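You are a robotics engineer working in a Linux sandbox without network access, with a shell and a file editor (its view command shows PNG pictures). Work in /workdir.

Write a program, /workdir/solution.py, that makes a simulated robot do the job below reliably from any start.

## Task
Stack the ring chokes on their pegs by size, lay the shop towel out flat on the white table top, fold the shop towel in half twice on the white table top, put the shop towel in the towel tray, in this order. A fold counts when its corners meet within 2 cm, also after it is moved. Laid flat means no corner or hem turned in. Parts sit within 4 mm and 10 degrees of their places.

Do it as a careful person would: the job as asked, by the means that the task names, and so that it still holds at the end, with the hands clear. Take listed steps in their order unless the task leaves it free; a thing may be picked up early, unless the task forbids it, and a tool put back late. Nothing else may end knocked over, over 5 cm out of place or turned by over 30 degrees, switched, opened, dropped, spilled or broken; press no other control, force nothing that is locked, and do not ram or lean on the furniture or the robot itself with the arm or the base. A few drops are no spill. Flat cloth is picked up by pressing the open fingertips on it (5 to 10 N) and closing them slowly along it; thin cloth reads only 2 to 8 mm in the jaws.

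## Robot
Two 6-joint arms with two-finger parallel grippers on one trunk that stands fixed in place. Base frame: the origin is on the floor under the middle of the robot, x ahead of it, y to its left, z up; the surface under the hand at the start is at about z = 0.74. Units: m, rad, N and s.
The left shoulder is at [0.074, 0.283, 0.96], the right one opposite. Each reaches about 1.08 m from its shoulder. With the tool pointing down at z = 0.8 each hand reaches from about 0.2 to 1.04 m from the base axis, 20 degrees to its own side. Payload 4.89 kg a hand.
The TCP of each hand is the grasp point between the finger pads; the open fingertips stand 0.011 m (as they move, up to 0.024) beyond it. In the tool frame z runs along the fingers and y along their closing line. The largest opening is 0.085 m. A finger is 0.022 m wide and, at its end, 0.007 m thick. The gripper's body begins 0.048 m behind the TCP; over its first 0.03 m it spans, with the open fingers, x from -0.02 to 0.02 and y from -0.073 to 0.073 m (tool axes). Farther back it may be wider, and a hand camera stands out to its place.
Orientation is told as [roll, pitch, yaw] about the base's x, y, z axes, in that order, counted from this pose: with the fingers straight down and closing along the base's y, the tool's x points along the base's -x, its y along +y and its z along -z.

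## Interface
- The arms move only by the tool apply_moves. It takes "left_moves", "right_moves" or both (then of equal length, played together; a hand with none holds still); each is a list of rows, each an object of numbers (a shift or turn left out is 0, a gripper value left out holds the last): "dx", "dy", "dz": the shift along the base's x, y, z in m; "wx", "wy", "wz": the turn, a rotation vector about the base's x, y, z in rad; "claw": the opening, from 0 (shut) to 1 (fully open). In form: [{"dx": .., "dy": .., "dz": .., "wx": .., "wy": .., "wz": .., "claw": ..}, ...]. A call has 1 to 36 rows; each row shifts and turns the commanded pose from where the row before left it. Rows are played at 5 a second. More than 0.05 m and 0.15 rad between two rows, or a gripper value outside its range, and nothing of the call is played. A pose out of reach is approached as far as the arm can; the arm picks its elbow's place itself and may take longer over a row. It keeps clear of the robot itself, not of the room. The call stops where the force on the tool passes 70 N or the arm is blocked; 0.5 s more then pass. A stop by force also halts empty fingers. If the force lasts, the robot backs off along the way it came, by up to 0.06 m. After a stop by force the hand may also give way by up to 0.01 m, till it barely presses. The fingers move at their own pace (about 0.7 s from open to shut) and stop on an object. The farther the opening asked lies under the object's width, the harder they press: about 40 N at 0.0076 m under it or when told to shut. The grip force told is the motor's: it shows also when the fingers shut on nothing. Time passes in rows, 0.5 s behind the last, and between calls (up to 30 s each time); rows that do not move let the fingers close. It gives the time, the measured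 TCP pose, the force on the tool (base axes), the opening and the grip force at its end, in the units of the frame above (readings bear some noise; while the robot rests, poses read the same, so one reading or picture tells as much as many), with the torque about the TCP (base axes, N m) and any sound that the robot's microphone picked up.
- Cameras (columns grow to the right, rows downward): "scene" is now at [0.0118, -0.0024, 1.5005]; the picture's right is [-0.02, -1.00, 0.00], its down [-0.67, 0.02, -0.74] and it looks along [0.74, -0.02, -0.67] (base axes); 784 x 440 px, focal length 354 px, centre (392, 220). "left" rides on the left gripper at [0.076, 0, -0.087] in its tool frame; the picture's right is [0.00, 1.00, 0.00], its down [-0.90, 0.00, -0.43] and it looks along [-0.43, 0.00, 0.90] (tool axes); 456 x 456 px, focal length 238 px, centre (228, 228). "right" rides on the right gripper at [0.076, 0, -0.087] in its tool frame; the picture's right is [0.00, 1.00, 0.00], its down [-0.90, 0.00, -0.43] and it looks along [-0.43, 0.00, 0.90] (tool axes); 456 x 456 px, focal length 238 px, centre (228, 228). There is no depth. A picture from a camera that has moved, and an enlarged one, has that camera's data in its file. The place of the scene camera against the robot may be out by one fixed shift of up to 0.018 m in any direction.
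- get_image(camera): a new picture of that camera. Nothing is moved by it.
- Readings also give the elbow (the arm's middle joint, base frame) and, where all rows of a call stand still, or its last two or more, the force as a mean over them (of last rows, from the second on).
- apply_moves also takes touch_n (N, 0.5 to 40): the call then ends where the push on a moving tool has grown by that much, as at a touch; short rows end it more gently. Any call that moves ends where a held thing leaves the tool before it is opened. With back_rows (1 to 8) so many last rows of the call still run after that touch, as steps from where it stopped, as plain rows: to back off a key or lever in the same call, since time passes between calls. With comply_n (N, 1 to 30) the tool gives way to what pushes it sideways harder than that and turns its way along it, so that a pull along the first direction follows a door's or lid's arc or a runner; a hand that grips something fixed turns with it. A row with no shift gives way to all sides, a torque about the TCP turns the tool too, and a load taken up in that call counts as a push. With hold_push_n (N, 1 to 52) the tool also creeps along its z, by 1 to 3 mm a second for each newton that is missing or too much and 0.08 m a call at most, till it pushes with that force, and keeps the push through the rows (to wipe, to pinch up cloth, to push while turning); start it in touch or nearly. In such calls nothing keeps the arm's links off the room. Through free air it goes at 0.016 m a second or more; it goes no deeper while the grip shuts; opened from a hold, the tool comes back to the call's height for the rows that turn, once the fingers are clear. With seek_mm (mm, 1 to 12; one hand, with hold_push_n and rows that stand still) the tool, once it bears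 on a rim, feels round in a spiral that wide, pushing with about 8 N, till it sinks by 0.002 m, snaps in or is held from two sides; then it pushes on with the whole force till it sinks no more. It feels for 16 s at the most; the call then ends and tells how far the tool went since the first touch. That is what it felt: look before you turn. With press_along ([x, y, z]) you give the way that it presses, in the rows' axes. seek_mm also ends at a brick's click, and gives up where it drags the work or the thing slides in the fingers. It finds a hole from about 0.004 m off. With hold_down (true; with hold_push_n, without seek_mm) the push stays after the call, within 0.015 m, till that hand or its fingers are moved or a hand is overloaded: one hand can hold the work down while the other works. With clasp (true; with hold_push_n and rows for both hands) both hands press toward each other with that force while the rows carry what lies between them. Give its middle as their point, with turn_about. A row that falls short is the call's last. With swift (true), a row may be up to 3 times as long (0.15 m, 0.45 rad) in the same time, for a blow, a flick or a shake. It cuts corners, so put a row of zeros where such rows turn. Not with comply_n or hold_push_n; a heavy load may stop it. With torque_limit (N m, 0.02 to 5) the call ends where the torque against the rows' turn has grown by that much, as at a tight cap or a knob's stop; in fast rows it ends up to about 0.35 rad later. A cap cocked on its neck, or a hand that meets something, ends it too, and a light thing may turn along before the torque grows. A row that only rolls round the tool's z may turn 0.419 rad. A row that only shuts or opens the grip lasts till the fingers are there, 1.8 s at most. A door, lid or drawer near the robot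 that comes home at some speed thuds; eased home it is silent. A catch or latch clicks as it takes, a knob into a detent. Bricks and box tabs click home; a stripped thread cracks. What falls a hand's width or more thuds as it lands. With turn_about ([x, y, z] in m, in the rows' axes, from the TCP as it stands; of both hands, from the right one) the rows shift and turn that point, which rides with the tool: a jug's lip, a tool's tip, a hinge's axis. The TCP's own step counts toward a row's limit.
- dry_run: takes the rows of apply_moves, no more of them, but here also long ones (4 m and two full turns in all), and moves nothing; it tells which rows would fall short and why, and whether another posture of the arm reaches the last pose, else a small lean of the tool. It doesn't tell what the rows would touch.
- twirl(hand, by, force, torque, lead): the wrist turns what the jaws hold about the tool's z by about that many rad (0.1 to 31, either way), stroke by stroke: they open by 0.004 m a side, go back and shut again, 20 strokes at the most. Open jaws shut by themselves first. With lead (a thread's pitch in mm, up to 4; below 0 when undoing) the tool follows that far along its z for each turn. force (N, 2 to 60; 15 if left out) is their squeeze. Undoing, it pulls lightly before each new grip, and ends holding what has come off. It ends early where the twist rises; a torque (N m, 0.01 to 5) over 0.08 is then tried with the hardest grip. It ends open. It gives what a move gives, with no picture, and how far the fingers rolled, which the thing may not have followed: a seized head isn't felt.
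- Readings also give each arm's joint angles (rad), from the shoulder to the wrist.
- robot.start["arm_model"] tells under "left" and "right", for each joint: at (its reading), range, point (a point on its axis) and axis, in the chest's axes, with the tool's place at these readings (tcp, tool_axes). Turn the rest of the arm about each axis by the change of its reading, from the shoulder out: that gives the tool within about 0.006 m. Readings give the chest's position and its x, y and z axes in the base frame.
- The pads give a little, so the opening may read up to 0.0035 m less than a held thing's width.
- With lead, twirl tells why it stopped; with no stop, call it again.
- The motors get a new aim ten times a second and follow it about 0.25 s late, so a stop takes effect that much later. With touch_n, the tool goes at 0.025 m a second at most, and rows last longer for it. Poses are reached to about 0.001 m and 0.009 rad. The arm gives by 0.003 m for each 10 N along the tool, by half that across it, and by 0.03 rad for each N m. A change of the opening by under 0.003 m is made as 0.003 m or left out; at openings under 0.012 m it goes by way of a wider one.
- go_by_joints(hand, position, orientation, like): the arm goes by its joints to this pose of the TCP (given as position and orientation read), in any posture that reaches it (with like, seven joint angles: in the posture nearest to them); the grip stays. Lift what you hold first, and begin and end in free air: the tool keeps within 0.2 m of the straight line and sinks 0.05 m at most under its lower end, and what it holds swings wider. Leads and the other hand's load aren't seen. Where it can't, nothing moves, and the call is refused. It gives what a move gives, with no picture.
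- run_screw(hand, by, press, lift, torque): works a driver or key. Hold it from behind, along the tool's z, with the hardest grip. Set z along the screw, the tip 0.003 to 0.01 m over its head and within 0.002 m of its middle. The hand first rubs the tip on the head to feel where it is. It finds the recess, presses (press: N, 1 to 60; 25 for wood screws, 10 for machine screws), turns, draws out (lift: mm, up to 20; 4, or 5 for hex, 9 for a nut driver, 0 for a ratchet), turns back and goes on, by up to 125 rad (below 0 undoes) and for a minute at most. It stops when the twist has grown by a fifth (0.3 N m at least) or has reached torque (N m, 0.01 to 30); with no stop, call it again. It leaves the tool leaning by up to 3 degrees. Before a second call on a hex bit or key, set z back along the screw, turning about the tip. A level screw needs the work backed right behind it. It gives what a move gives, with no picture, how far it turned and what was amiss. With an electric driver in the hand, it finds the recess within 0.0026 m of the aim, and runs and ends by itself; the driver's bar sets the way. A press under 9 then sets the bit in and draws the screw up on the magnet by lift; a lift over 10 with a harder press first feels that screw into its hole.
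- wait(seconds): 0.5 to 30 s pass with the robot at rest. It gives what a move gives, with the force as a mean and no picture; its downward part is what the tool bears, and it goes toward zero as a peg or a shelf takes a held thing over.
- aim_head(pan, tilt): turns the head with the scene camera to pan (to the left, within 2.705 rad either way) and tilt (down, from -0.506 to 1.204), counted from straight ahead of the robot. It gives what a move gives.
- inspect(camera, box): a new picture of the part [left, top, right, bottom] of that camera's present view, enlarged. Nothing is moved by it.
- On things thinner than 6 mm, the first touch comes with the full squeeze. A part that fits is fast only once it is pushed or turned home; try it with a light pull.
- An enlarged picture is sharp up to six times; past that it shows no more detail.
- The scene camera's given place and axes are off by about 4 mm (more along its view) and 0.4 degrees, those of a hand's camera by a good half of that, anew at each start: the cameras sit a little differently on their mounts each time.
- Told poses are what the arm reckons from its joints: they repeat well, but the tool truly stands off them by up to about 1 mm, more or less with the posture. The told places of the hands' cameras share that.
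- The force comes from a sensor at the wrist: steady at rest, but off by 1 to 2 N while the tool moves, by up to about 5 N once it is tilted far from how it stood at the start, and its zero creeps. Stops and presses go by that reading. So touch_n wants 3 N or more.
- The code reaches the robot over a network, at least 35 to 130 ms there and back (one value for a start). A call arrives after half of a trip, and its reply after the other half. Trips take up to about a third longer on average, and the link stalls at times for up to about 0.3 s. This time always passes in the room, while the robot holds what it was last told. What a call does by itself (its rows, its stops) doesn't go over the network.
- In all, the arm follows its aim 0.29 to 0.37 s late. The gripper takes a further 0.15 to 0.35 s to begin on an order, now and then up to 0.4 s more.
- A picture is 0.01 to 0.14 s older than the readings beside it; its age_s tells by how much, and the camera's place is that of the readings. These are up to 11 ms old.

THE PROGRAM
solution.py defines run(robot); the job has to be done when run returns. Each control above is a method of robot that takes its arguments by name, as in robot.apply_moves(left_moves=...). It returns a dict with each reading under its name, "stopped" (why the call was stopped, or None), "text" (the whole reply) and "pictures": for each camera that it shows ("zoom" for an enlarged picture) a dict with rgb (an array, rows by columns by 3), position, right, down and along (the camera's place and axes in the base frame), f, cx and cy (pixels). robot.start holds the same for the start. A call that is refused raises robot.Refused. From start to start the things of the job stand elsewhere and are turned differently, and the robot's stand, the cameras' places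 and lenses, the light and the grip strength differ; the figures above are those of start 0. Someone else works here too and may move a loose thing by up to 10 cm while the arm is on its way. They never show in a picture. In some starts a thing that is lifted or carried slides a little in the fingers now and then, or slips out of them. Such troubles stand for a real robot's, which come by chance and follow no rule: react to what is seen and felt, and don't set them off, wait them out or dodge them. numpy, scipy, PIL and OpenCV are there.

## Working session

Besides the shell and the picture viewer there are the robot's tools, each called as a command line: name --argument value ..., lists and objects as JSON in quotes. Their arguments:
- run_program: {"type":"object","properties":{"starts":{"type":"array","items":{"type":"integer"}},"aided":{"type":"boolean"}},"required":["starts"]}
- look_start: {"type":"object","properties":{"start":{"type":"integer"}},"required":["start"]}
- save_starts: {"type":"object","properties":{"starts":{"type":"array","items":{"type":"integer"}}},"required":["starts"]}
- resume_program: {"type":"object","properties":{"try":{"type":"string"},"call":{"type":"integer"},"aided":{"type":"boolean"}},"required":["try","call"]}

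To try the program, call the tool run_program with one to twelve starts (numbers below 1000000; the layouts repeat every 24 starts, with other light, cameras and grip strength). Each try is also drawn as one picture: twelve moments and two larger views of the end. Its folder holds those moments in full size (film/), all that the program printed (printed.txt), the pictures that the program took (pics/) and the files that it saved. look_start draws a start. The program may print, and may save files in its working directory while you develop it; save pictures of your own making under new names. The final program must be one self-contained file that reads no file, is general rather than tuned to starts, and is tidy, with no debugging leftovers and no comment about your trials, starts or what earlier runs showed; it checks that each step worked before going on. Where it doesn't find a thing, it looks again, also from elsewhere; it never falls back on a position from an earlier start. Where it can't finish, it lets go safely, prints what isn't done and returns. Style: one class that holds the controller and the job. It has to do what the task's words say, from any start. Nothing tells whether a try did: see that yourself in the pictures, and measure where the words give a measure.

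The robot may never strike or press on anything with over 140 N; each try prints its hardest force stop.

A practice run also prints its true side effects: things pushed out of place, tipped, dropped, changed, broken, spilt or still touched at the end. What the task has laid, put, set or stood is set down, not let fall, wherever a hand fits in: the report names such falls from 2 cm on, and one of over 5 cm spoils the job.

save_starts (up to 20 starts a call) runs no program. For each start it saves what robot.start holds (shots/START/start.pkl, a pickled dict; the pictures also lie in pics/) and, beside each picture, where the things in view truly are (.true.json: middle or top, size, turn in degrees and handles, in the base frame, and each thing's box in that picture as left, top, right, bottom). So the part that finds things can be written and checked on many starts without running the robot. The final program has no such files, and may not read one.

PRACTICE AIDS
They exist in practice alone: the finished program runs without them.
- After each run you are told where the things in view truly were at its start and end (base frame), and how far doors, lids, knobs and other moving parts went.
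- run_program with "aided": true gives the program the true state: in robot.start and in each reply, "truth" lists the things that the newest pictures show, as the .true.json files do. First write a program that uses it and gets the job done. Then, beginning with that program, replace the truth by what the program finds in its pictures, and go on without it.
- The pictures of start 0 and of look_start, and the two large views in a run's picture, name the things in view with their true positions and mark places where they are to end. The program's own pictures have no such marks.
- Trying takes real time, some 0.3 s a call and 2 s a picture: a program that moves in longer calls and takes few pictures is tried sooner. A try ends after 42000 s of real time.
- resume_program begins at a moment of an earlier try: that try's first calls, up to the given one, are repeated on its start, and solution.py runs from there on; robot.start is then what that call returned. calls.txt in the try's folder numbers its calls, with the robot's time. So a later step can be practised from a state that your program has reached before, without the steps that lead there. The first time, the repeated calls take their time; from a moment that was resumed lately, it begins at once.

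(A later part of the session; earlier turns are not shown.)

```bash
cd /workdir && cat dev/p_core.py
```

```text
class Job:
    def __init__(self, robot):
        self.robot = robot
        self.now = robot.start
        self.table_z = TABLE_HEIGHT
        self.table = None                      # (near, right) and (far, left) corner of the top
        self.mount = {camera: np.zeros(6) for camera in HANDS + ("scene",)}
        self.white = {}
        self.scene = robot.start["pictures"]["scene"]
        self.hand_view = {hand: self.camera_in_tool(hand) for hand in HANDS}
        self.overview = None
        self.pegs = None
        self.board = None
        self.tray = None
        self.edge = self.felt_edge = None      # the table's near edge, as seen and as felt
        self.towel_spot = None
        self.hem_end = 0                       # in the second fold the hems lie left (0) or right (1)

    # ---------------------------------------------------------------- moving

    def pose(self, hand):
        turn = Rotation.from_euler("xyz", self.now[f"{hand}_orientation"])
        axis = turn.apply([0, 0, -1])
        lean = axis[:2] * np.arccos(np.clip(-axis[2], -1, 1)) / max(np.hypot(*axis[:2]), 1e-9)
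        yaw = (turn_of(np.r_[0, 0, 0, 0, lean]).inv() * turn).as_rotvec()[2]
        return np.r_[self.now[f"{hand}_position"], yaw, lean]

    def tip(self, hand):
        return self.pose(hand)[:3] + TIP * finger_axis(self.pose(hand))

    def opening(self, hand):
        return self.now[f"{hand}_gripper_width"]

    def force(self, hand):
        return np.array(self.now[f"{hand}_force"])

    def play(self, rows, **options):
        """Play rows for one or both hands; returns why they were stopped, or None."""
        for first in range(0, max(map(len, rows.values())), 36):
            calls = {f"{hand}_moves": part[first:first + 36] for hand, part in rows.items()}
            self.now = self.robot.apply_moves(**calls, **options)
            if self.now["stopped"]:
                return self.now["stopped"]
        return None

    def move(self, paths, step=0.048, opening=None, gradually=False, rest=1, **options):
        """Lead the hands together through their poses; returns why they were stopped, or None."""
        legs = {hand: np.vstack([self.pose(hand), path]) for hand, path in paths.items()}
        spans = np.array([np.diff(leg, axis=0) for leg in legs.values()])
        turns = np.abs(spans[..., 3]) + np.linalg.norm(spans[..., 4:], axis=-1)
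        needed = np.maximum(np.linalg.norm(spans[..., :3], axis=-1) / step, turns / 0.145)
        marks = np.r_[0, np.cumsum(np.maximum(np.ceil(needed.max(axis=0)), 1))]
        rows = {}
        for hand, leg in legs.items():
            poses = np.array([np.interp(np.arange(marks[-1] + 1), marks, part) for part in leg.T]).T
            shifts = [np.r_[b[:3] - a[:3], (turn_of(b) * turn_of(a).inv()).as_rotvec()]
                      for a, b in zip(poses, poses[1:])] + [np.zeros(6)] * rest
            rows[hand] = [dict(zip(ROW_KEYS, map(float, shift))) for shift in shifts]
            if opening is not None:
                widths = np.linspace(self.opening(hand), opening, len(poses) if gradually else 2)[1:]
                for row, width in zip(rows[hand], widths):
                    row["claw"] = float(np.clip(width / FULL_OPENING, 0, 1))
        return self.play(rows, **options)

    def follow(self, paths, **options):
        """Like move, but it goes on where the robot reports that cloth has left a hand."""
        hand = next(iter(paths))
        for _ in range(4):
            leg = np.vstack([self.pose(hand), paths[hand]])
            stopped = self.move(paths, **options)
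            if "left the tool" not in (stopped or ""):
                break
            leg = (leg - self.pose(hand)) * (1, 1, 1, 0.1, 0, 0)
            away = np.linalg.norm(leg, axis=1)
            done = (away[:-1] + away[1:] - np.linalg.norm(np.diff(leg, axis=0), axis=1)).argmin()
            paths = {name: path[done:] for name, path in paths.items()}
        return stopped

    def grip(self, hands, opening):
        return self.play({hand: [{"claw": min(1.0, opening / FULL_OPENING)}] for hand in hands})

    def shifted(self, hand, shift):
        return self.pose(hand) + np.r_[shift, 0, 0, 0]

    def settle_at(self, hand, pose):
        """Bring the hand exactly to a pose that it is already close to."""
        for _ in range(3):
            if gap(self.pose(hand)[:3], pose[:3]) < 0.0004:
                break
            self.move({hand: [pose]})

    def spare_reach(self, hand, pose):
        """How much farther the arm could stretch at a pose; below zero it is out of reach."""
        model = self.robot.start["arm_model"][hand]
        points, normal = np.array(model["point"]), unit(model["axis"][1])
        links = np.diff(points[[1, 3, 4]], axis=0)
        arm = np.linalg.norm(links - np.outer(links @ normal, normal), axis=1).sum()
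        sideways = (points[5] - points[0]) @ normal
        axis = finger_axis(pose)
        wrist = pose[:3] - (points[5][2] - model["tcp"][2]) * axis
        wrist = wrist - self.robot.start["chest position"] - points[0]
        plane = bearing(wrist) - np.arcsin(sideways / np.hypot(*wrist[:2]))
        normal = np.r_[left_of(heading(plane)), 0]
        wrist = wrist - sideways * normal - gap(points[6][:2], points[5][:2]) * unit(np.cross(axis, normal))
        return arm - 0.003 - np.linalg.norm(wrist)

    def outward(self, hand, point):
        return unit(np.asarray(point)[:2] - self.robot.start["arm_model"][hand]["point"][0][:2])

    def within_reach(self, hand, pose, direction=None):
        """The pose, leaned about the fingertips just enough to be reached; None if it can't be."""
        pose = np.asarray(pose, float)
        tip = pose[:3] + TIP * finger_axis(pose)
        direction = self.outward(hand, tip) if direction is None else direction
        for angle in np.arange(0, 0.9, 0.03):
            leaned = pose_at(tip, pose[3], pose[4:] + angle * direction)
            if self.spare_reach(hand, leaned) > 0:
                return leaned
        return None

    def travel(self, goals, opening=None, height=0.10):
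        """Go to poses by way of a safe height of the fingertips over the table."""
        paths = {}
        for hand, goal in goals.items():
            ends = np.array([self.pose(hand), goal], float)
            ends[:, 2] = np.maximum(ends[:, 2], self.table_z + height + TIP)
            ends = [self.within_reach(hand, end) for end in ends]
            if any(end is None for end in ends):
                raise RuntimeError(f"{np.round(goal[:3], 2)} is out of the {hand} hand's reach")
            paths[hand] = ends + [goal]
        return self.move(paths, opening=opening)

    def park(self, hands=HANDS):
        away = {hand: np.r_[PARK[hand], self.pose(hand)[3], 0, 0]
                for hand in hands if gap(self.pose(hand)[:3], PARK[hand]) > 0.02}
        if away:
            self.travel(away)

    # ---------------------------------------------------------------- looking

    def camera_in_tool(self, hand):
        told = self.robot.start["pictures"][hand]
        back = Rotation.from_euler("xyz", self.robot.start[f"{hand}_orientation"]).inv()
        return SimpleNamespace(
            position=back.apply(told["position"] - np.array(self.robot.start[f"{hand}_position"])),
            axes=back.apply([told["right"], told["down"], told["along"]]),
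            f=told["f"], centre=np.array([told["cx"], told["cy"]]), shape=told["rgb"].shape)

    @staticmethod
    def mounted(told, mount):
        """A picture's camera, corrected by a shift and a turn in its own axes."""
        axes = np.array([told["right"], told["down"], told["along"]])
        return SimpleNamespace(position=told["position"] + mount[:3] @ axes,
                               axes=Rotation.from_rotvec(mount[3:]).as_matrix() @ axes,
                               f=told["f"], centre=np.array([told["cx"], told["cy"]]), told=told)

    def develop(self, camera, told):
        """A picture with its corrected camera and its (red, yellow, light) relative to the table."""
        pic = self.mounted(told, self.mount[camera])
        logs = np.log(told["rgb"].astype(np.float32) + 4)
        colours = np.dstack([logs[..., 0] - logs[..., 1], logs[..., 1] - logs[..., 2], logs.max(axis=2)])
        colours = cv2.GaussianBlur(colours, (0, 0), 1.0)
        pixels = np.stack(np.meshgrid(*(np.arange(0, n, 3) for n in colours.shape[1::-1])), -1)
        spots = on_level(pic, pixels, self.table_z)[..., :2]
        low, high = self.table if self.table is not None else ((0.6, -0.5), (1.1, 0.5))
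        seen = colours[::3, ::3][((spots > low) & (spots < high)).all(axis=-1)]
        white = self.white.get(camera, np.array([0.1, 0.1, 4.7]))
        near = np.hypot(*(seen[:, :2] - white[:2]).T) < (0.05 if camera in self.white else 0.2)
        seen = seen[near & (seen[:, 2] > white[2] - 0.6)]
        if len(seen) > 1000:
            counts, reds, yellows = np.histogram2d(seen[:, 0], seen[:, 1], bins=24)
            i, j = np.unravel_index(ndimage.gaussian_filter(counts, 1).argmax(), counts.shape)
            white = np.median(seen[np.hypot(seen[:, 0] - reds[i], seen[:, 1] - yellows[j]) < 0.04], axis=0)
            self.white[camera] = white
        pic.colours = colours - white.astype(np.float32)
        return pic

    def look(self, camera, points):
        """An enlarged picture of the part of a camera's view that holds some points."""
        if camera == "scene":
            lens, shape = self.mounted(self.scene, self.mount[camera]), self.scene["rgb"].shape
        else:
            fixed, pose = self.hand_view[camera], self.pose(camera)
            lens = SimpleNamespace(position=pose[:3] + turn_of(pose).apply(fixed.position), f=fixed.f,
                                   axes=turn_of(pose).apply(fixed.axes), centre=fixed.centre)
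            shape = fixed.shape
        pixels, size = project(lens, points), np.array(shape[1::-1])
        span = size * np.clip((np.ptp(pixels, axis=0) / size).max(), 1 / 6, 1)
        corner = np.clip((pixels.min(axis=0) + pixels.max(axis=0) - span) / 2, 0, size - span)
        reply = self.robot.inspect(camera=camera, box=[int(v) for v in np.r_[corner, corner + span]])
        return self.develop(camera, reply["pictures"]["zoom"])

    def look_around(self, camera, middle, half, z=None):
        corners = np.asarray(middle)[:2] + half * np.array([[1, 1], [1, -1], [-1, 1], [-1, -1]])
        return self.look(camera, np.c_[corners, np.full(4, self.table_z if z is None else z)])

    def find_table(self, pic):
        view = top_view(pic, (0.9, 0), (0.6, 1.1), self.table_z, 0.004)
        parts = blobs(morph(is_table(view.colours, 0.035), cv2.MORPH_OPEN, 4), 5000)
        if not parts:
            return None
        top = morph(parts[0], cv2.MORPH_CLOSE, 8)
        bounds = []
        for axis in (0, 1):
            values = np.ma.array(view.xy[..., axis], mask=~top)
            bounds.append([np.percentile(values.min(axis=axis).compressed(), 35),
                           np.percentile(values.max(axis=axis).compressed(), 65)])
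        return np.array(bounds).T

    def face_table(self):
        """Turn the head to the table and find the edges of its top."""
        self.park()
        for pan in (0.0, -0.4, 0.4):
            self.now = self.robot.aim_head(pan=pan, tilt=0.75)
            self.now = self.robot.wait(seconds=0.5)
            self.scene = self.robot.get_image(camera="scene")["pictures"]["scene"]
            self.table = self.find_table(self.develop("scene", self.scene))
            if self.table is not None:
                return
        raise RuntimeError("the white table top was not found")

    def survey(self):
        """With the hands out of the way, a top view of the whole table."""
        self.park()
        middle, half = self.table.mean(axis=0), np.ptp(self.table, axis=0) / 2
        pic = self.look_around("scene", middle, half)
        self.overview = self.table_view(pic, middle, half, self.table_z + 0.008, 0.002)
        return pic

    def table_view(self, pic, middle, half, z, cell):
        """A top view in which all that lies beyond the table's edges is blank."""
        view = top_view(pic, middle, half, z, cell)
        below = on_level(pic, project(pic, np.dstack([view.xy, np.full(view.xy.shape[:2], z)])), self.table_z)
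        inside = (below[..., :2] > self.table[0] + 0.004) & (below[..., :2] < self.table[1] - 0.004)
        view.colours[~inside.all(axis=-1)] = np.nan
        return view

    def free_spot(self, hand, near, radius):
        """The bare spot of the table nearest to a point that the hand reaches with ease."""
        view = self.overview
        room = ndimage.distance_transform_edt(np.pad(is_table(view.colours), 1))[1:-1, 1:-1] * view.cell
        spots, room = view.xy[::4, ::4].reshape(-1, 2), room[::4, ::4].ravel()
        cost = np.linalg.norm(spots - near[:2], axis=1) + 30 * np.maximum(radius - room, 0)
        for spot in spots[np.argsort(cost)]:
            beside_pegs = self.pegs and min(gap(spot, peg.xy) for peg in self.pegs) < 0.11
            if not beside_pegs and self.spare_reach(hand, np.r_[spot, self.table_z + 0.15, 0, 0, 0]) > 0.02:
                return spot
        raise RuntimeError("there is no free spot on the table")

    def feel_table(self, near):
        spot = self.free_spot("left", near, 0.06)
        self.travel({"left": pose_at(np.r_[spot, self.table_z + 0.03], 0)}, opening=0.02)
        if not self.move({"left": [self.shifted("left", (0, 0, -0.06))]}, step=0.004, touch_n=4):
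            raise RuntimeError("the table was not felt where it was seen")
        self.table_z = self.pose("left")[2] - tip_length(self.opening("left")) + 0.0003
```

```bash
cd /workdir && cat dev/p_rings.py
```

```text
    # ---------------------------------------------------------------- finding chokes and pegs

    @staticmethod
    def choke_outline(pic, centre, size):
        """The pixels of the outer outline of a level choke."""
        tube = CHOKE_HEIGHT[size] / 2
        out = np.c_[heading(np.linspace(0, 2 * np.pi, 48, endpoint=False)).T, np.zeros(48)]
        core = centre + (CHOKE_RADIUS[size] - tube) * out
        sight = core - pic.position
        slope = np.arctan2((sight * out).sum(axis=1), -sight[:, 2])
        return project(pic, core + tube * (np.cos(slope)[:, None] * out + np.outer(np.sin(slope), [0, 0, 1])))

    def fit_choke(self, pic, centre, size, search=0.006):
        """Shift a level choke till its outline lies on the edge of its colour in a picture."""
        centre = np.array(centre, float)
        scale = pic.f / ((centre - pic.position) @ pic.axes[2])
        tinted = morph(pic.colours[..., 0] + pic.colours[..., 1] > 0.34, cv2.MORPH_CLOSE, max(1, 0.0012 * scale))
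        for reach in np.maximum((search, search / 2, 0.002), 2.5 / scale):
            outline = self.choke_outline(pic, centre, size)
            normals = (np.roll(outline, 1, axis=0) - np.roll(outline, -1, axis=0))[:, ::-1] * (1, -1)
            normals /= np.linalg.norm(normals, axis=1, keepdims=True)
            normals *= np.sign((normals[0] * (outline[0] - outline.mean(axis=0))).sum())
            steps = np.linspace(-reach, reach, 25) * scale
            profile = read(tinted, outline[:, None] + normals[:, None] * steps[:, None])
            profile = np.maximum.accumulate(profile[:, ::-1], axis=1)
            good = (profile[:, 0] < 0.2) & (profile[:, -1] > 0.8)
            if good.sum() < 10:
                return SimpleNamespace(centre=centre, size=size, quality=0.0)
            offsets = (profile[good].mean(axis=1) - 0.5) * 2 * reach
            slopes = [((self.choke_outline(pic, centre + 1e-4 * axis, size) - outline) * normals).sum(axis=1)
                      for axis in np.eye(3)[:2]]
            design = np.c_[np.transpose(slopes)[good] / (1e-4 * scale), np.ones(good.sum())]
            weights = np.ones(len(offsets))
            for _ in range(5):
                change = np.linalg.lstsq(np.vstack([design * weights[:, None], np.eye(3) * 0.3]),
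                                         np.r_[offsets * weights, 0, 0, 0], rcond=None)[0]
                weights = 1 / np.hypot(1, (offsets - design @ change) / 0.0005)
            centre[:2] += change[:2]
        fitting = np.abs(offsets - design @ change) < max(0.0008, 0.7 / scale)
        return SimpleNamespace(centre=centre, size=size, swell=change[2],
                               quality=fitting.sum() / len(outline) * (abs(change[2]) < 0.0022))

    def find_chokes(self, pic, view):
        """The chokes that lie loose in a top view. One that is partly hidden has a low quality."""
        copper = morph(morph(is_copper(view.colours), cv2.MORPH_CLOSE, 0.003 / view.cell),
                       cv2.MORPH_OPEN, 0.002 / view.cell)
        depth = ndimage.distance_transform_edt(ndimage.binary_fill_holes(copper)) * view.cell
        chokes = []
        while depth.max() > 0.0055:
            spot = view.xy[np.unravel_index(ndimage.gaussian_filter(depth, 1).argmax(), depth.shape)]
            fits = [self.fit_choke(pic, np.r_[spot, self.table_z + height / 2], size)
                    for size, height in enumerate(CHOKE_HEIGHT)]
            choke = max(fits, key=lambda fit: fit.quality)
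            if choke.quality < 0.3:
                choke.centre[:2] = spot
            depth[np.linalg.norm(view.xy - spot, axis=-1) < CHOKE_RADIUS[choke.size] + 0.008] = 0
            if not self.on_peg(pic, choke.centre):
                chokes.append(choke)
        return chokes

    def on_peg(self, pic, point):
        """Whether a point of a picture is in line with one of the pegs."""
        heights = np.linspace(self.table_z + BOARD_THICKNESS, self.table_z + 0.075, 12)
        line = on_level(pic, project(pic, point), heights[:, None])[:, :2]
        return any(np.linalg.norm(line - peg.xy, axis=1).min() < CHOKE_RADIUS[size]
                   for size, peg in enumerate(self.pegs or []))

    def calibrate(self, scene_pic):
        """Correct the places of the head's and the left hand's camera from their pictures of the same chokes."""
        chokes = [choke for choke in self.find_chokes(scene_pic, self.overview) if choke.quality > 0.4]
        if len(chokes) < 3:
            return
        spots = np.array([choke.centre for choke in chokes])
        middle = spots[:, :2].mean(axis=0)
        pics = [scene_pic]
        for shift, height, yaw in CALIBRATION_VIEWS:
            goal = self.within_reach("left", np.r_[middle + shift, self.table_z + height, yaw, 0, 0])
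            self.travel({"left": goal}, opening=FULL_OPENING)
            pics.append(self.look("left", spots))
        sightings = []
        for number, pic in enumerate(pics):
            view = self.table_view(pic, middle, 0.3, self.table_z + 0.008, 0.0015)
            for found in self.find_chokes(pic, view):
                index = np.linalg.norm(spots - found.centre, axis=1).argmin()
                if found.quality > 0.6 and found.size == chokes[index].size and gap(found.centre, spots[index]) < 0.04:
                    sightings.append((number, project(pic, found.centre), index))
        # Unknown are the mounts of both cameras, the arm's small error in each view and the chokes' places.
        spread = np.repeat((0.009, 0.006, 0.002, 0.004, 0.0005, 0.05), (3, 3, 3, 3, 3 * len(CALIBRATION_VIEWS), 2 * len(spots)))

        def misfit(scaled):
            scene, left, arm, shifts = np.split(scaled * spread, (6, 12, -2 * len(spots)))
            mounts = [scene] + [left + np.r_[error, 0, 0, 0] for error in arm.reshape(-1, 3)]
            lenses = [self.mounted(pic.told, mount) for pic, mount in zip(pics, mounts)]
            places = spots[:, :2] + shifts.reshape(-1, 2)
            errors = [on_level(lenses[number], pixel, spots[index, 2])[:2] - places[index] for number, pixel, index in sightings]
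            return np.r_[scaled, np.ravel(errors) / 0.00045]

        solved = optimize.least_squares(misfit, np.zeros(len(spread)), loss="soft_l1").x * spread
        self.mount.update(scene=solved[:6], left=solved[6:12])
        print("calibrated", len(sightings), np.bincount([s[0] for s in sightings]), np.round(solved[:12] * 1000, 1))  # DEV

    def find_board(self, pic):
        """The peg board's middle and rough pegs, from the tips that stand out against the table."""
        view = self.table_view(pic, self.table.mean(axis=0), np.ptp(self.table, axis=0) / 2,
                               self.table_z + BOARD_THICKNESS, 0.001)
        parts = blobs(morph(is_wood(view.colours), cv2.MORPH_CLOSE, 2), 8000)
        if not parts:
            return None
        wood = ndimage.binary_fill_holes(parts[0])
        body = morph(wood, cv2.MORPH_OPEN, 18)
        corners = cv2.boxPoints(cv2.minAreaRect(view.xy[body].astype(np.float32))).astype(float)
        along = unit(max(corners[1] - corners[0], corners[2] - corners[1], key=np.linalg.norm))
        across = left_of(along) * np.sign(left_of(along) @ (corners[0] - pic.position[:2]))
        middle = corners.mean(axis=0)
        tips = wood & ((view.xy - middle) @ across > ((corners - middle) @ across).max() + 0.002)
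        sight = middle - pic.position[:2]
        middle = middle + across * BOARD_THICKNESS / 2 * (sight @ across) / (pic.position[2] - self.table_z)
        pegs = []
        for tip in blobs(tips, 15)[:3]:
            sight = unit(view.xy[tip].mean(axis=0) - pic.position[:2])
            xy = pic.position[:2] + sight * ((middle - pic.position[:2]) @ across) / (sight @ across)
            pegs.append(SimpleNamespace(xy=xy, radius=np.ptp(view.xy[tip] @ left_of(sight)) / 2, count=0))
        if len(pegs) < 3:
            return None
        half = np.abs((corners - middle) @ np.transpose([across, left_of(across)])).mean(axis=0)
        return SimpleNamespace(middle=middle, across=across, half=half), sorted(pegs, key=lambda peg: peg.radius)

    def sight_peg(self, pic, peg):
        """A peg's tip against the table: the upright plane it stands in, its radius and its top."""
        sight, cell = unit(peg.xy - pic.position[:2]), 0.00025
        sides, heights = np.arange(-140, 141) * cell, self.table_z + np.arange(120, 420) * cell
        points = np.zeros((len(heights), len(sides), 3))
        points[..., :2], points[..., 2] = peg.xy + np.outer(sides, left_of(sight)), heights[:, None]
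        colours = read(pic.colours, project(pic, points))
        wood, bare = colours[..., 1] > 0.16, is_table(colours, 0.1)
        runs, _ = ndimage.label(wood, [[0, 0, 0], [1, 1, 1], [0, 0, 0]])
        slices = np.array([(heights[row.start], sides[run].mean(), (run.stop - run.start) * cell / 2)
                           for row, run in ndimage.find_objects(runs)
                           if 8 < run.stop - run.start < 110 and 12 <= run.start and run.stop < len(sides) - 12
                           and bare[row, run.start - 12:run.start - 8].all() and bare[row, run.stop + 8:run.stop + 12].all()
                           and abs(sides[run].mean()) < 0.02 and not is_copper(colours[row, run]).all()])
        if len(slices) < 24:
            return None
        slices = slices[np.abs(slices[:, 1] - np.median(slices[:, 1])) < 0.002]
        end = slices[:, 0].max(initial=0)
        slices = slices[slices[:, 0] > end - 0.025]
        if len(slices) < 24:
            return None
        radius = np.percentile(slices[:, 2], 70)
        side = np.median(slices[np.abs(slices[:, 2] - radius) < 0.001, 1])
        if not bare[np.abs(heights - end - 0.003).argmin(), np.abs(sides - side).argmin()]:
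            return None
        xy = peg.xy + side * left_of(sight)
        top = end - radius * (pic.position[2] - end) / gap(xy, pic.position[:2])
        return SimpleNamespace(normal=left_of(sight), xy=xy, radius=radius, top=top)

    def find_pegs(self):
        """Find the board from afar, then each peg from several sides; the thinnest comes first."""
        found = self.find_board(self.survey())
        if found:
            found = self.find_board(self.look_around("scene", found[0].middle, 0.16)) or found
        for y in np.linspace(self.table[1, 1] - 0.2, self.table[0, 1] + 0.2, 4):
            if not found:
                hand = "left" if y > -0.1 else "right"
                self.park()
                self.travel({hand: pose_at((self.table[0, 0] + 0.1, y, self.table_z + 0.2), 0, (0.4, 0))})
                found = self.find_board(self.look_around(hand, (self.table[:, 0].mean(), y), 0.3))
        if not found:
            raise RuntimeError("the peg board was not found")
        self.park(["right"])
        self.board, pegs = found
        for peg in pegs:
            self.measure_peg(peg)
        self.pegs = sorted(pegs, key=lambda peg: peg.radius)

    def measure_peg(self, peg):
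        pics = []
        for angle in (0.6, 0.0, -0.6, -0.3, 0.3, 0.8, -0.8):
            yaw = bearing(self.board.across) + angle
            pose = np.r_[peg.xy - 0.075 * heading(yaw), self.table_z + 0.14, yaw, 0.6 * heading(yaw)]
            self.travel({"left": pose}, opening=FULL_OPENING)
            pics.append(self.look_around("left", peg.xy, 0.05, self.table_z + 0.05))
            if len(pics) >= 3 and self.place_peg(peg, pics):
                return
        raise RuntimeError("the pegs could not be measured")

    def place_peg(self, peg, pics):
        for _ in range(2):
            seen = [sighting for sighting in (self.sight_peg(pic, peg) for pic in pics) if sighting]
            normals = np.array([sighting.normal for sighting in seen])
            if len(seen) < 3 or np.linalg.svd(normals)[1].min() < 0.4:
                return False
            offsets = np.array([sighting.normal @ sighting.xy for sighting in seen])
            peg.xy = np.linalg.lstsq(normals, offsets, rcond=None)[0]
            peg.radius = np.median([sighting.radius for sighting in seen])
            peg.top = np.median([sighting.top for sighting in seen])
        return np.median(np.abs(normals @ peg.xy - offsets)) < 0.001

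    # ---------------------------------------------------------------- stacking

    def room_for_fingers(self, choke, yaw, others, from_cloth):
        """The least gap between the hand, open around a choke, and what stands near it."""
        def spots(widths, depths):
            return np.array([choke.centre[:2] + side * width * left_of(heading(yaw)) + depth * heading(yaw)
                             for side in (-1, 1) for width in widths for depth in depths])

        tips = spots(CHOKE_RADIUS[choke.size] + np.array([0.002, 0.009, 0.017]), (-0.011, 0, 0.011))
        body = np.vstack([spots((0, 0.035, 0.073), (-0.02, 0.02)), spots((0.02,), (-0.06, -0.09))])
        over_board = (tips - self.board.middle) @ np.transpose([self.board.across, left_of(self.board.across)])
        gaps = [(np.abs(over_board) - self.board.half).max(axis=1).min(),
                cell_values(self.overview, from_cloth, tips).min()]
        gaps += [np.linalg.norm(tips - other.centre[:2], axis=1).min() - CHOKE_RADIUS[other.size] for other in others]
        gaps += [np.linalg.norm(body - peg.xy, axis=1).min() - (CHOKE_RADIUS[size] if peg.count else peg.radius)
                 for size, peg in enumerate(self.pegs)]
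        return min(gaps)

    def grasp_pose(self, centre, size, yaw):
        """The pose whose pads shut on a choke's middle, leaned about the closing line if it is far."""
        beyond = tip_length(2 * CHOKE_RADIUS[size]) - CHOKE_HEIGHT[size] / 2 + 0.0015
        away = heading(yaw) * np.sign(heading(yaw) @ self.outward("left", centre))
        for angle in np.arange(0, 0.8, 0.04):
            pose = pose_at(centre, yaw, angle * away, beyond - 0.011 * np.tan(angle))
            if self.spare_reach("left", pose + (0, 0, 0.03, 0, 0, 0)) > 0.002:
                return pose
        return None

    def plan_grasp(self, choke, others):
        """The best way to take a choke, with the room that it leaves the fingers."""
        from_cloth = ndimage.distance_transform_edt(~cloth_mask(self.overview)) * self.overview.cell - 0.004
        plans = []
        for yaw in np.radians(np.arange(-120, 121, 10)):
            pose = self.grasp_pose(choke.centre, choke.size, yaw)
            if pose is not None:
                room = self.room_for_fingers(choke, yaw, others, from_cloth)
                cost = 0.02 * np.hypot(*pose[4:]) + 0.0005 * abs(yaw - np.pi / 2) - min(room, 0.012)
                plans.append(SimpleNamespace(choke=choke, pose=pose, room=room, cost=cost))
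        return min(plans, key=lambda plan: plan.cost, default=None)

    def pick_choke(self, plan):
        """Look at a choke from close by and take it; returns its middle in the hand's axes, or None."""
        size, centre = plan.choke.size, plan.choke.centre
        width = 2 * CHOKE_RADIUS[size]
        self.travel({"left": self.within_reach("left", plan.pose + (0, 0, 0.085, 0, 0, 0))},
                    opening=width + np.clip(2 * plan.room + 0.004, 0.008, 0.016), height=0.085)
        seen = self.fit_choke(self.look_around("left", centre, 0.05), centre, size, search=0.008)
        print("  hover", np.round((seen.centre - centre) * 1000, 1), round(seen.quality, 2), self.vs_truth(seen.centre))  # DEV
        if seen.quality < 0.35:
            return None
        pose = plan.pose + np.r_[seen.centre - centre, 0, 0, 0]
        self.move({"left": [pose + (0, 0, 0.028, 0, 0, 0)]})
        self.settle_at("left", pose + (0, 0, 0.028, 0, 0, 0))
        self.move({"left": [pose]}, step=0.005, touch_n=5)
        if self.pose("left")[2] > pose[2] + 0.003:
            print("  blocked", self.pose("left") - pose)  # DEV
            return None
        self.grip(["left"], 0)
        pose = self.pose("left")
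        print("  width", self.opening("left"), self.now["left_grasp_force"], np.round((pose - plan.pose)[:3] * 1000, 1))  # DEV
        if abs(self.opening("left") - width) > 0.004:
            self.grip(["left"], width + 0.012)
            return None
        return turn_of(pose).inv().apply(seen.centre - pose[:3]) * (1, 0, 1)

    def holds_choke(self, size):
        return abs(self.opening("left") - 2 * CHOKE_RADIUS[size]) < 0.005

    @staticmethod
    def carrying(grasp, held, centre, yaw):
        """The pose with another yaw that has a held choke level at some place."""
        pose = np.r_[centre, yaw, Rotation.from_rotvec([0, 0, yaw - grasp[3]]).apply(np.r_[grasp[4:], 0])[:2]]
        pose[:3] -= turn_of(pose).apply(held)
        return pose

    def set_choke_down(self, size, grasp, held):
        """Put a held choke on a free spot of the table, to be taken anew."""
        spot = self.free_spot("left", self.board.middle - 0.16 * self.board.across, 0.06)
        self.travel({"left": self.carrying(grasp, held, np.r_[spot, self.table_z + 0.04], grasp[3])})
        self.move({"left": [self.shifted("left", (0, 0, -0.05))]}, step=0.005, touch_n=4)
        self.grip(["left"], 2 * CHOKE_RADIUS[size] + 0.014)

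    def thread_choke(self, size, over, held):
        """Lower a held choke from over its peg onto the stack; tells whether it came to rest there."""
        peg, height = self.pegs[size], CHOKE_HEIGHT[size]
        seat = self.table_z + BOARD_THICKNESS + (peg.count + 0.5) * height - turn_of(over).apply(held)[2]
        for attempt in range(3):
            if attempt:
                self.play({"left": [{}, {}]}, hold_push_n=6, seek_mm=4, press_along=DOWN)
                print("  seek", self.now["text"].split(chr(10))[0][:250], self.now["stopped"], self.pose("left")[2] - seat)  # DEV
            if self.pose("left")[2] > seat + 0.001:
                self.move({"left": [self.shifted("left", (0, 0, seat - 0.004 - self.pose("left")[2]))]},
                          step=0.005, touch_n=4)
            print("  thread", np.round((self.pose("left")[2] - seat) * 1000, 1), self.force("left"), np.round((self.pose("left") - over)[:2] * 1000, 1))  # DEV
            if not self.holds_choke(size):
                return False
            if self.pose("left")[2] < seat + 0.003:
                peg.xy = peg.xy + np.clip((self.pose("left") - over)[:2] / 2, -0.001, 0.001)
                return True
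        return False

    def stack_choke(self, plan):
        """Take one choke to its peg; tells whether it is on."""
        size, peg = plan.choke.size, self.pegs[plan.choke.size]
        held = self.pick_choke(plan)
        if held is None:
            return False
        grasp = self.pose("left")
        clear = max(other.top for other in self.pegs) + CHOKE_HEIGHT[size] / 2 + 0.008
        yaws = bearing(self.board.across) + np.array([-1, 1]) * np.pi / 2
        yaw = min(yaws, key=lambda yaw: abs(yaw - grasp[3]))
        before = np.r_[peg.xy - 0.11 * self.board.across, clear]
        self.travel({"left": self.carrying(grasp, held, before, yaw)}, height=0.08)
        if not self.holds_choke(size):
            print("  LOST")  # DEV
            return False
        over = self.carrying(grasp, held, np.r_[peg.xy, clear], yaw)
        if self.spare_reach("left", over) < 0 or np.hypot(*grasp[4:]) > 0.35:
            self.set_choke_down(size, grasp, held)
            return False
        self.move({"left": [over, over - (0, 0, clear - peg.top - CHOKE_HEIGHT[size] / 2 - 0.004, 0, 0, 0)]}, rest=2)
        self.settle_at("left", np.r_[over[:2], self.pose("left")[2], over[3:]])
        threaded = self.thread_choke(size, over, held)
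        if threaded:
            self.grip(["left"], 2 * CHOKE_RADIUS[size] + 0.012)
            peg.count += 1
        self.move({"left": [np.r_[self.pose("left")[:2], over[2:]]]})
        if not threaded and self.holds_choke(size):
            self.set_choke_down(size, grasp, held)
        return threaded

    def slide(self, spot, shift, above=0.0):
        """Press shut fingertips on what lies at a spot, if it is so high, and slide it along."""
        yaw = (bearing(shift) + np.pi) % np.pi - np.pi / 2
        poses = {hand: self.within_reach(hand, pose_at(np.r_[spot, self.table_z + 0.04], yaw)) for hand in HANDS}
        hand = min(HANDS, key=lambda hand: np.inf if poses[hand] is None else np.hypot(*poses[hand][4:]))
        self.park([other for other in HANDS if other != hand])
        self.travel({hand: poses[hand]}, opening=0)
        self.move({hand: [self.shifted(hand, (0, 0, -0.045))]}, step=0.004, touch_n=4)
        if self.tip(hand)[2] > self.table_z + above - 0.002:
            self.move({hand: [self.shifted(hand, np.r_[shift, 0])]}, step=0.006, hold_push_n=4, press_along=DOWN)

    def free_choke(self, choke):
        """Draw the towel off a choke that it crowds, or slide a hemmed-in choke into the open."""
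        view, spot = self.overview, choke.centre[:2]
        distance = np.linalg.norm(view.xy - spot, axis=-1)
        cloth = cloth_mask(view)
        print("free", spot)  # DEV
        if (cloth & (distance < CHOKE_RADIUS[choke.size] + 0.015)).any():
            depth = ndimage.distance_transform_edt(cloth) * (distance < 0.065)
            on_cloth = view.xy[np.unravel_index(depth.argmax(), depth.shape)]
            self.slide(on_cloth, 0.06 * unit(on_cloth - spot))
            return
        own = (distance < CHOKE_RADIUS[choke.size] + 0.012) & morph(is_copper(view.colours), cv2.MORPH_DILATE, 3)
        room = ndimage.distance_transform_edt(morph(is_table(view.colours, 0.1) | own, cv2.MORPH_CLOSE, 2))
        way = max(heading(np.arange(0, 2 * np.pi, np.pi / 8)).T,
                  key=lambda way: cell_values(view, room, spot + np.outer((0.015, 0.03, 0.05), way)).sum())
        self.slide(spot, 0.05 * way, above=0.008)

    def loose_chokes(self):
        """The chokes off the pegs, as the head sees them or else a hand that looks behind the stacks."""
        chokes = self.find_chokes(self.survey(), self.overview)
        if chokes:
            return chokes
        behind = self.board.middle + 0.08 * self.board.across
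        self.travel({"left": self.within_reach("left", np.r_[behind, self.table_z + 0.2, 0, 0, 0])},
                    opening=FULL_OPENING)
        pic = self.look_around("left", behind, 0.16)
        return self.find_chokes(pic, self.table_view(pic, behind, 0.16, self.table_z + 0.008, 0.002))

    def stack_chokes(self):
        """Stack loose chokes till no more are seen; those that the stacks would hide go first."""
        for _ in range(12):
            chokes = self.loose_chokes()
            print("survey", [(c.size, round(c.quality, 2), self.vs_truth(c.centre)) for c in chokes])  # DEV
            if not chokes:
                return
            while chokes:
                plans = [self.plan_grasp(choke, [other for other in chokes if other is not choke])
                         for choke in chokes if choke.quality > 0.4]
                plans = [plan for plan in plans if plan and plan.room > 0]
                if not plans:
                    self.free_choke(chokes[0])
                    break
                plan = min(plans, key=lambda plan: plan.cost - 0.05 * plan.pose[:2] @ self.board.across)
                chokes = [choke for choke in chokes if choke is not plan.choke]
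                print("choke", plan.choke.size, np.round(plan.pose, 3), round(plan.room, 3), self.now["t"])  # DEV
                if not self.stack_choke(plan):
                    break
        raise RuntimeError("not all ring chokes are on their pegs")
```

View /workdir/runs/027_start37/film.png

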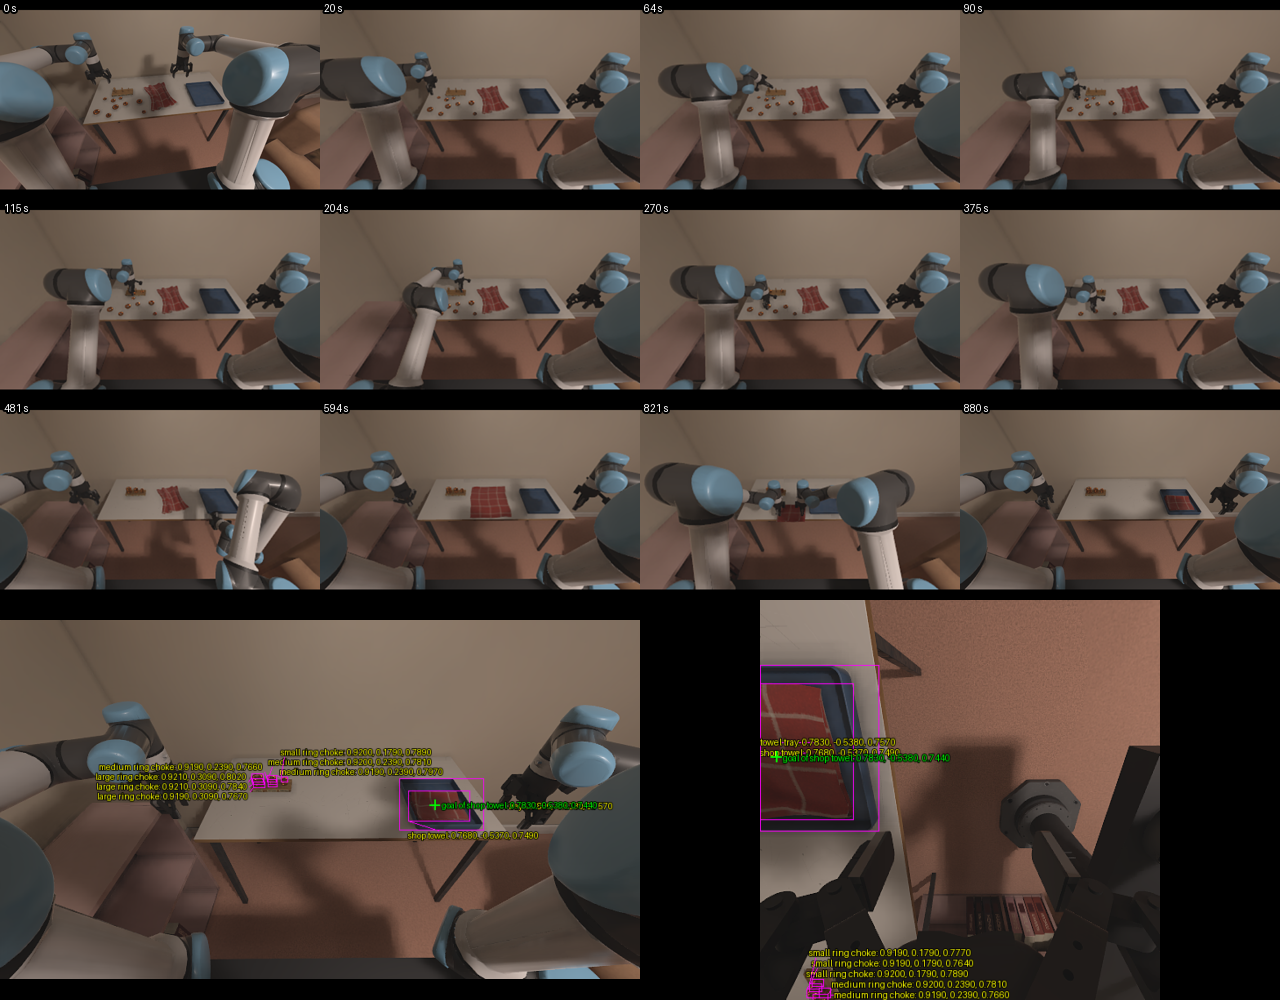

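```bash
cd /workdir && for n in 37 34 46 9 1; do echo "== $n"; sed -n '/^FOLDED/,$p' runs/027_start$n/log.txt | grep -E "tray|hang|  in |within|!" | cut -c1-220; done; ls runs/027_start37 runs/027_start37/pics | tail -30
```

```text
== 37
  tray [ 797. -538.  151.  130.    0.] [0.795, -0.535, 0.757] -90.0
  tray [ 797. -214.  151.  132.    0.] [0.795, -0.213, 0.744] -90.0
  hang t847 n403 l:w3.7 [912,-121,967] lean0.59 r:w4.1 [913,-302,965] lean0.30 open 0.06 maxgap 8 [[906,-322,986],[907,-318,979],[905,-319,993],[906,-314,988]]
  in t854 n407 l:w3.7 [721,-121,768] lean0.85 r:w4.1 [721,-301,767] lean0.85 open 0.25 maxgap 9 [[703,-321,782],[709,-317,776],[700,-318,788],[703,-312,783]]
  within [-42.  -4.]
  tray [ 785. -212.  151.  132.    0.] [0.783, -0.212, 0.744] -90.0
  tray [ 786. -541.  152.  129.    0.] [0.783, -0.538, 0.757] -90.0
== 34
  tray [ 795. -537.  149.  129.    0.] [0.795, -0.535, 0.757] -90.0
  tray [ 796. -212.  150.  132.    0.] [0.795, -0.21, 0.744] -90.0
  hang t698 n358 l:w2.4 [911,-115,966] lean0.56 r:w4.0 [912,-297,965] lean0.30 open 0.1 maxgap 12 [[903,-316,991],[906,-307,980],[906,-317,990],[905,-319,988]]
  in t705 n362 l:w2.4 [719,-116,768] lean0.85 r:w4.0 [718,-298,768] lean0.85 open 0.24 maxgap 13 [[698,-317,785],[706,-308,777],[700,-318,786],[701,-320,784]]
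  within [-40.  -7.]
  tray [ 783. -209.  150.  132.   13.] [0.782, -0.208, 0.744] -89.0
  tray [ 786. -538.  150.  129.    8.] [0.786, -0.536, 0.757] -89.0
== 46
  tray [ 795. -536.  151.  130.    0.] [0.795, -0.535, 0.757] -90.0
  tray [ 794. -211.  152.  133.    0.] [0.794, -0.212, 0.744] -90.0
  hang t651 n335 l:w4.1 [912,-109,966] lean0.54 r:w4.1 [910,-293,965] lean0.30 open 0.06 maxgap 10 [[902,-318,989],[904,-320,978],[904,-317,990],[905,-310,984]]
  in t658 n339 l:w4.1 [738,-109,766] lean0.85 r:w4.1 [739,-292,767] lean0.85 open 0.25 maxgap 11 [[719,-318,783],[726,-320,774],[720,-317,786],[724,-309,780]]
  within [-36.  -5.]
  tray [ 794. -210.  152.  132.    0.] [0.794, -0.212, 0.744] -90.0
  tray [ 792. -538.  152.  131.   -7.] [0.792, -0.537, 0.757] -90.0
== 9
  tray [ 796. -538.  150.  130.    0.] [0.795, -0.535, 0.757] -90.0
  tray [ 796. -215.  150.  133.    0.] [0.795, -0.213, 0.744] -90.0
  hang t655 n336 l:w4.1 [910,-120,965] lean0.56 r:w4.3 [911,-304,965] lean0.30 open 0.06 maxgap 6 [[903,-323,989],[905,-321,978],[904,-321,991],[905,-317,986]]
  in t662 n340 l:w4.1 [739,-121,767] lean0.85 r:w4.3 [739,-304,766] lean0.85 open 0.26 maxgap 8 [[720,-323,782],[728,-321,774],[720,-321,786],[723,-317,781]]
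  within [-33.  -2.]
  tray [ 796. -214.  150.  132.    0.] [0.795, -0.213, 0.744] -90.0
  tray [ 798. -540.  150.  130.    0.] [0.796, -0.537, 0.757] -90.0
== 1
  tray [ 799. -536.  151.  130.    0.] [0.795, -0.535, 0.757] -90.0
  tray [ 797. -213.  151.  133.    0.] [0.794, -0.212, 0.744] -90.0
  hang t775 n383 l:w2.3 [913,-116,966] lean0.57 r:w4.4 [913,-302,967] lean0.45 open 0.1 maxgap 10 [[902,-318,987],[905,-310,979],[903,-319,988],[903,-320,986]]
  in t781 n387 l:w2.7 [740,-116,765] lean0.45 r:w4.4 [741,-302,766] lean0.45 open 0.23 maxgap 10 [[730,-318,786],[733,-310,778],[731,-319,787],[731,-320,785]]
  within [-46.  -8.]
  tray [ 798. -213.  151.  133.    9.] [0.794, -0.212, 0.744] -90.0
  tray [ 799. -538.  151.  130.    0.] [0.796, -0.536, 0.757] -90.0
433_zoom.json
433_zoom.png
441_zoom.json
441_zoom.png
446_zoom.json
446_zoom.png
450_zoom.json
450_zoom.png
452_zoom.json
452_zoom.png
453_zoom.json
453_zoom.png
454_zoom.json
454_zoom.png
458_zoom.json
458_zoom.png
459_zoom.json
459_zoom.png
460_zoom.json
460_zoom.png
461_zoom.json
461_zoom.png
463_zoom.json
463_zoom.png
464_zoom.json
464_zoom.png
468_zoom.json
468_zoom.png
469_zoom.json
469_zoom.png
```

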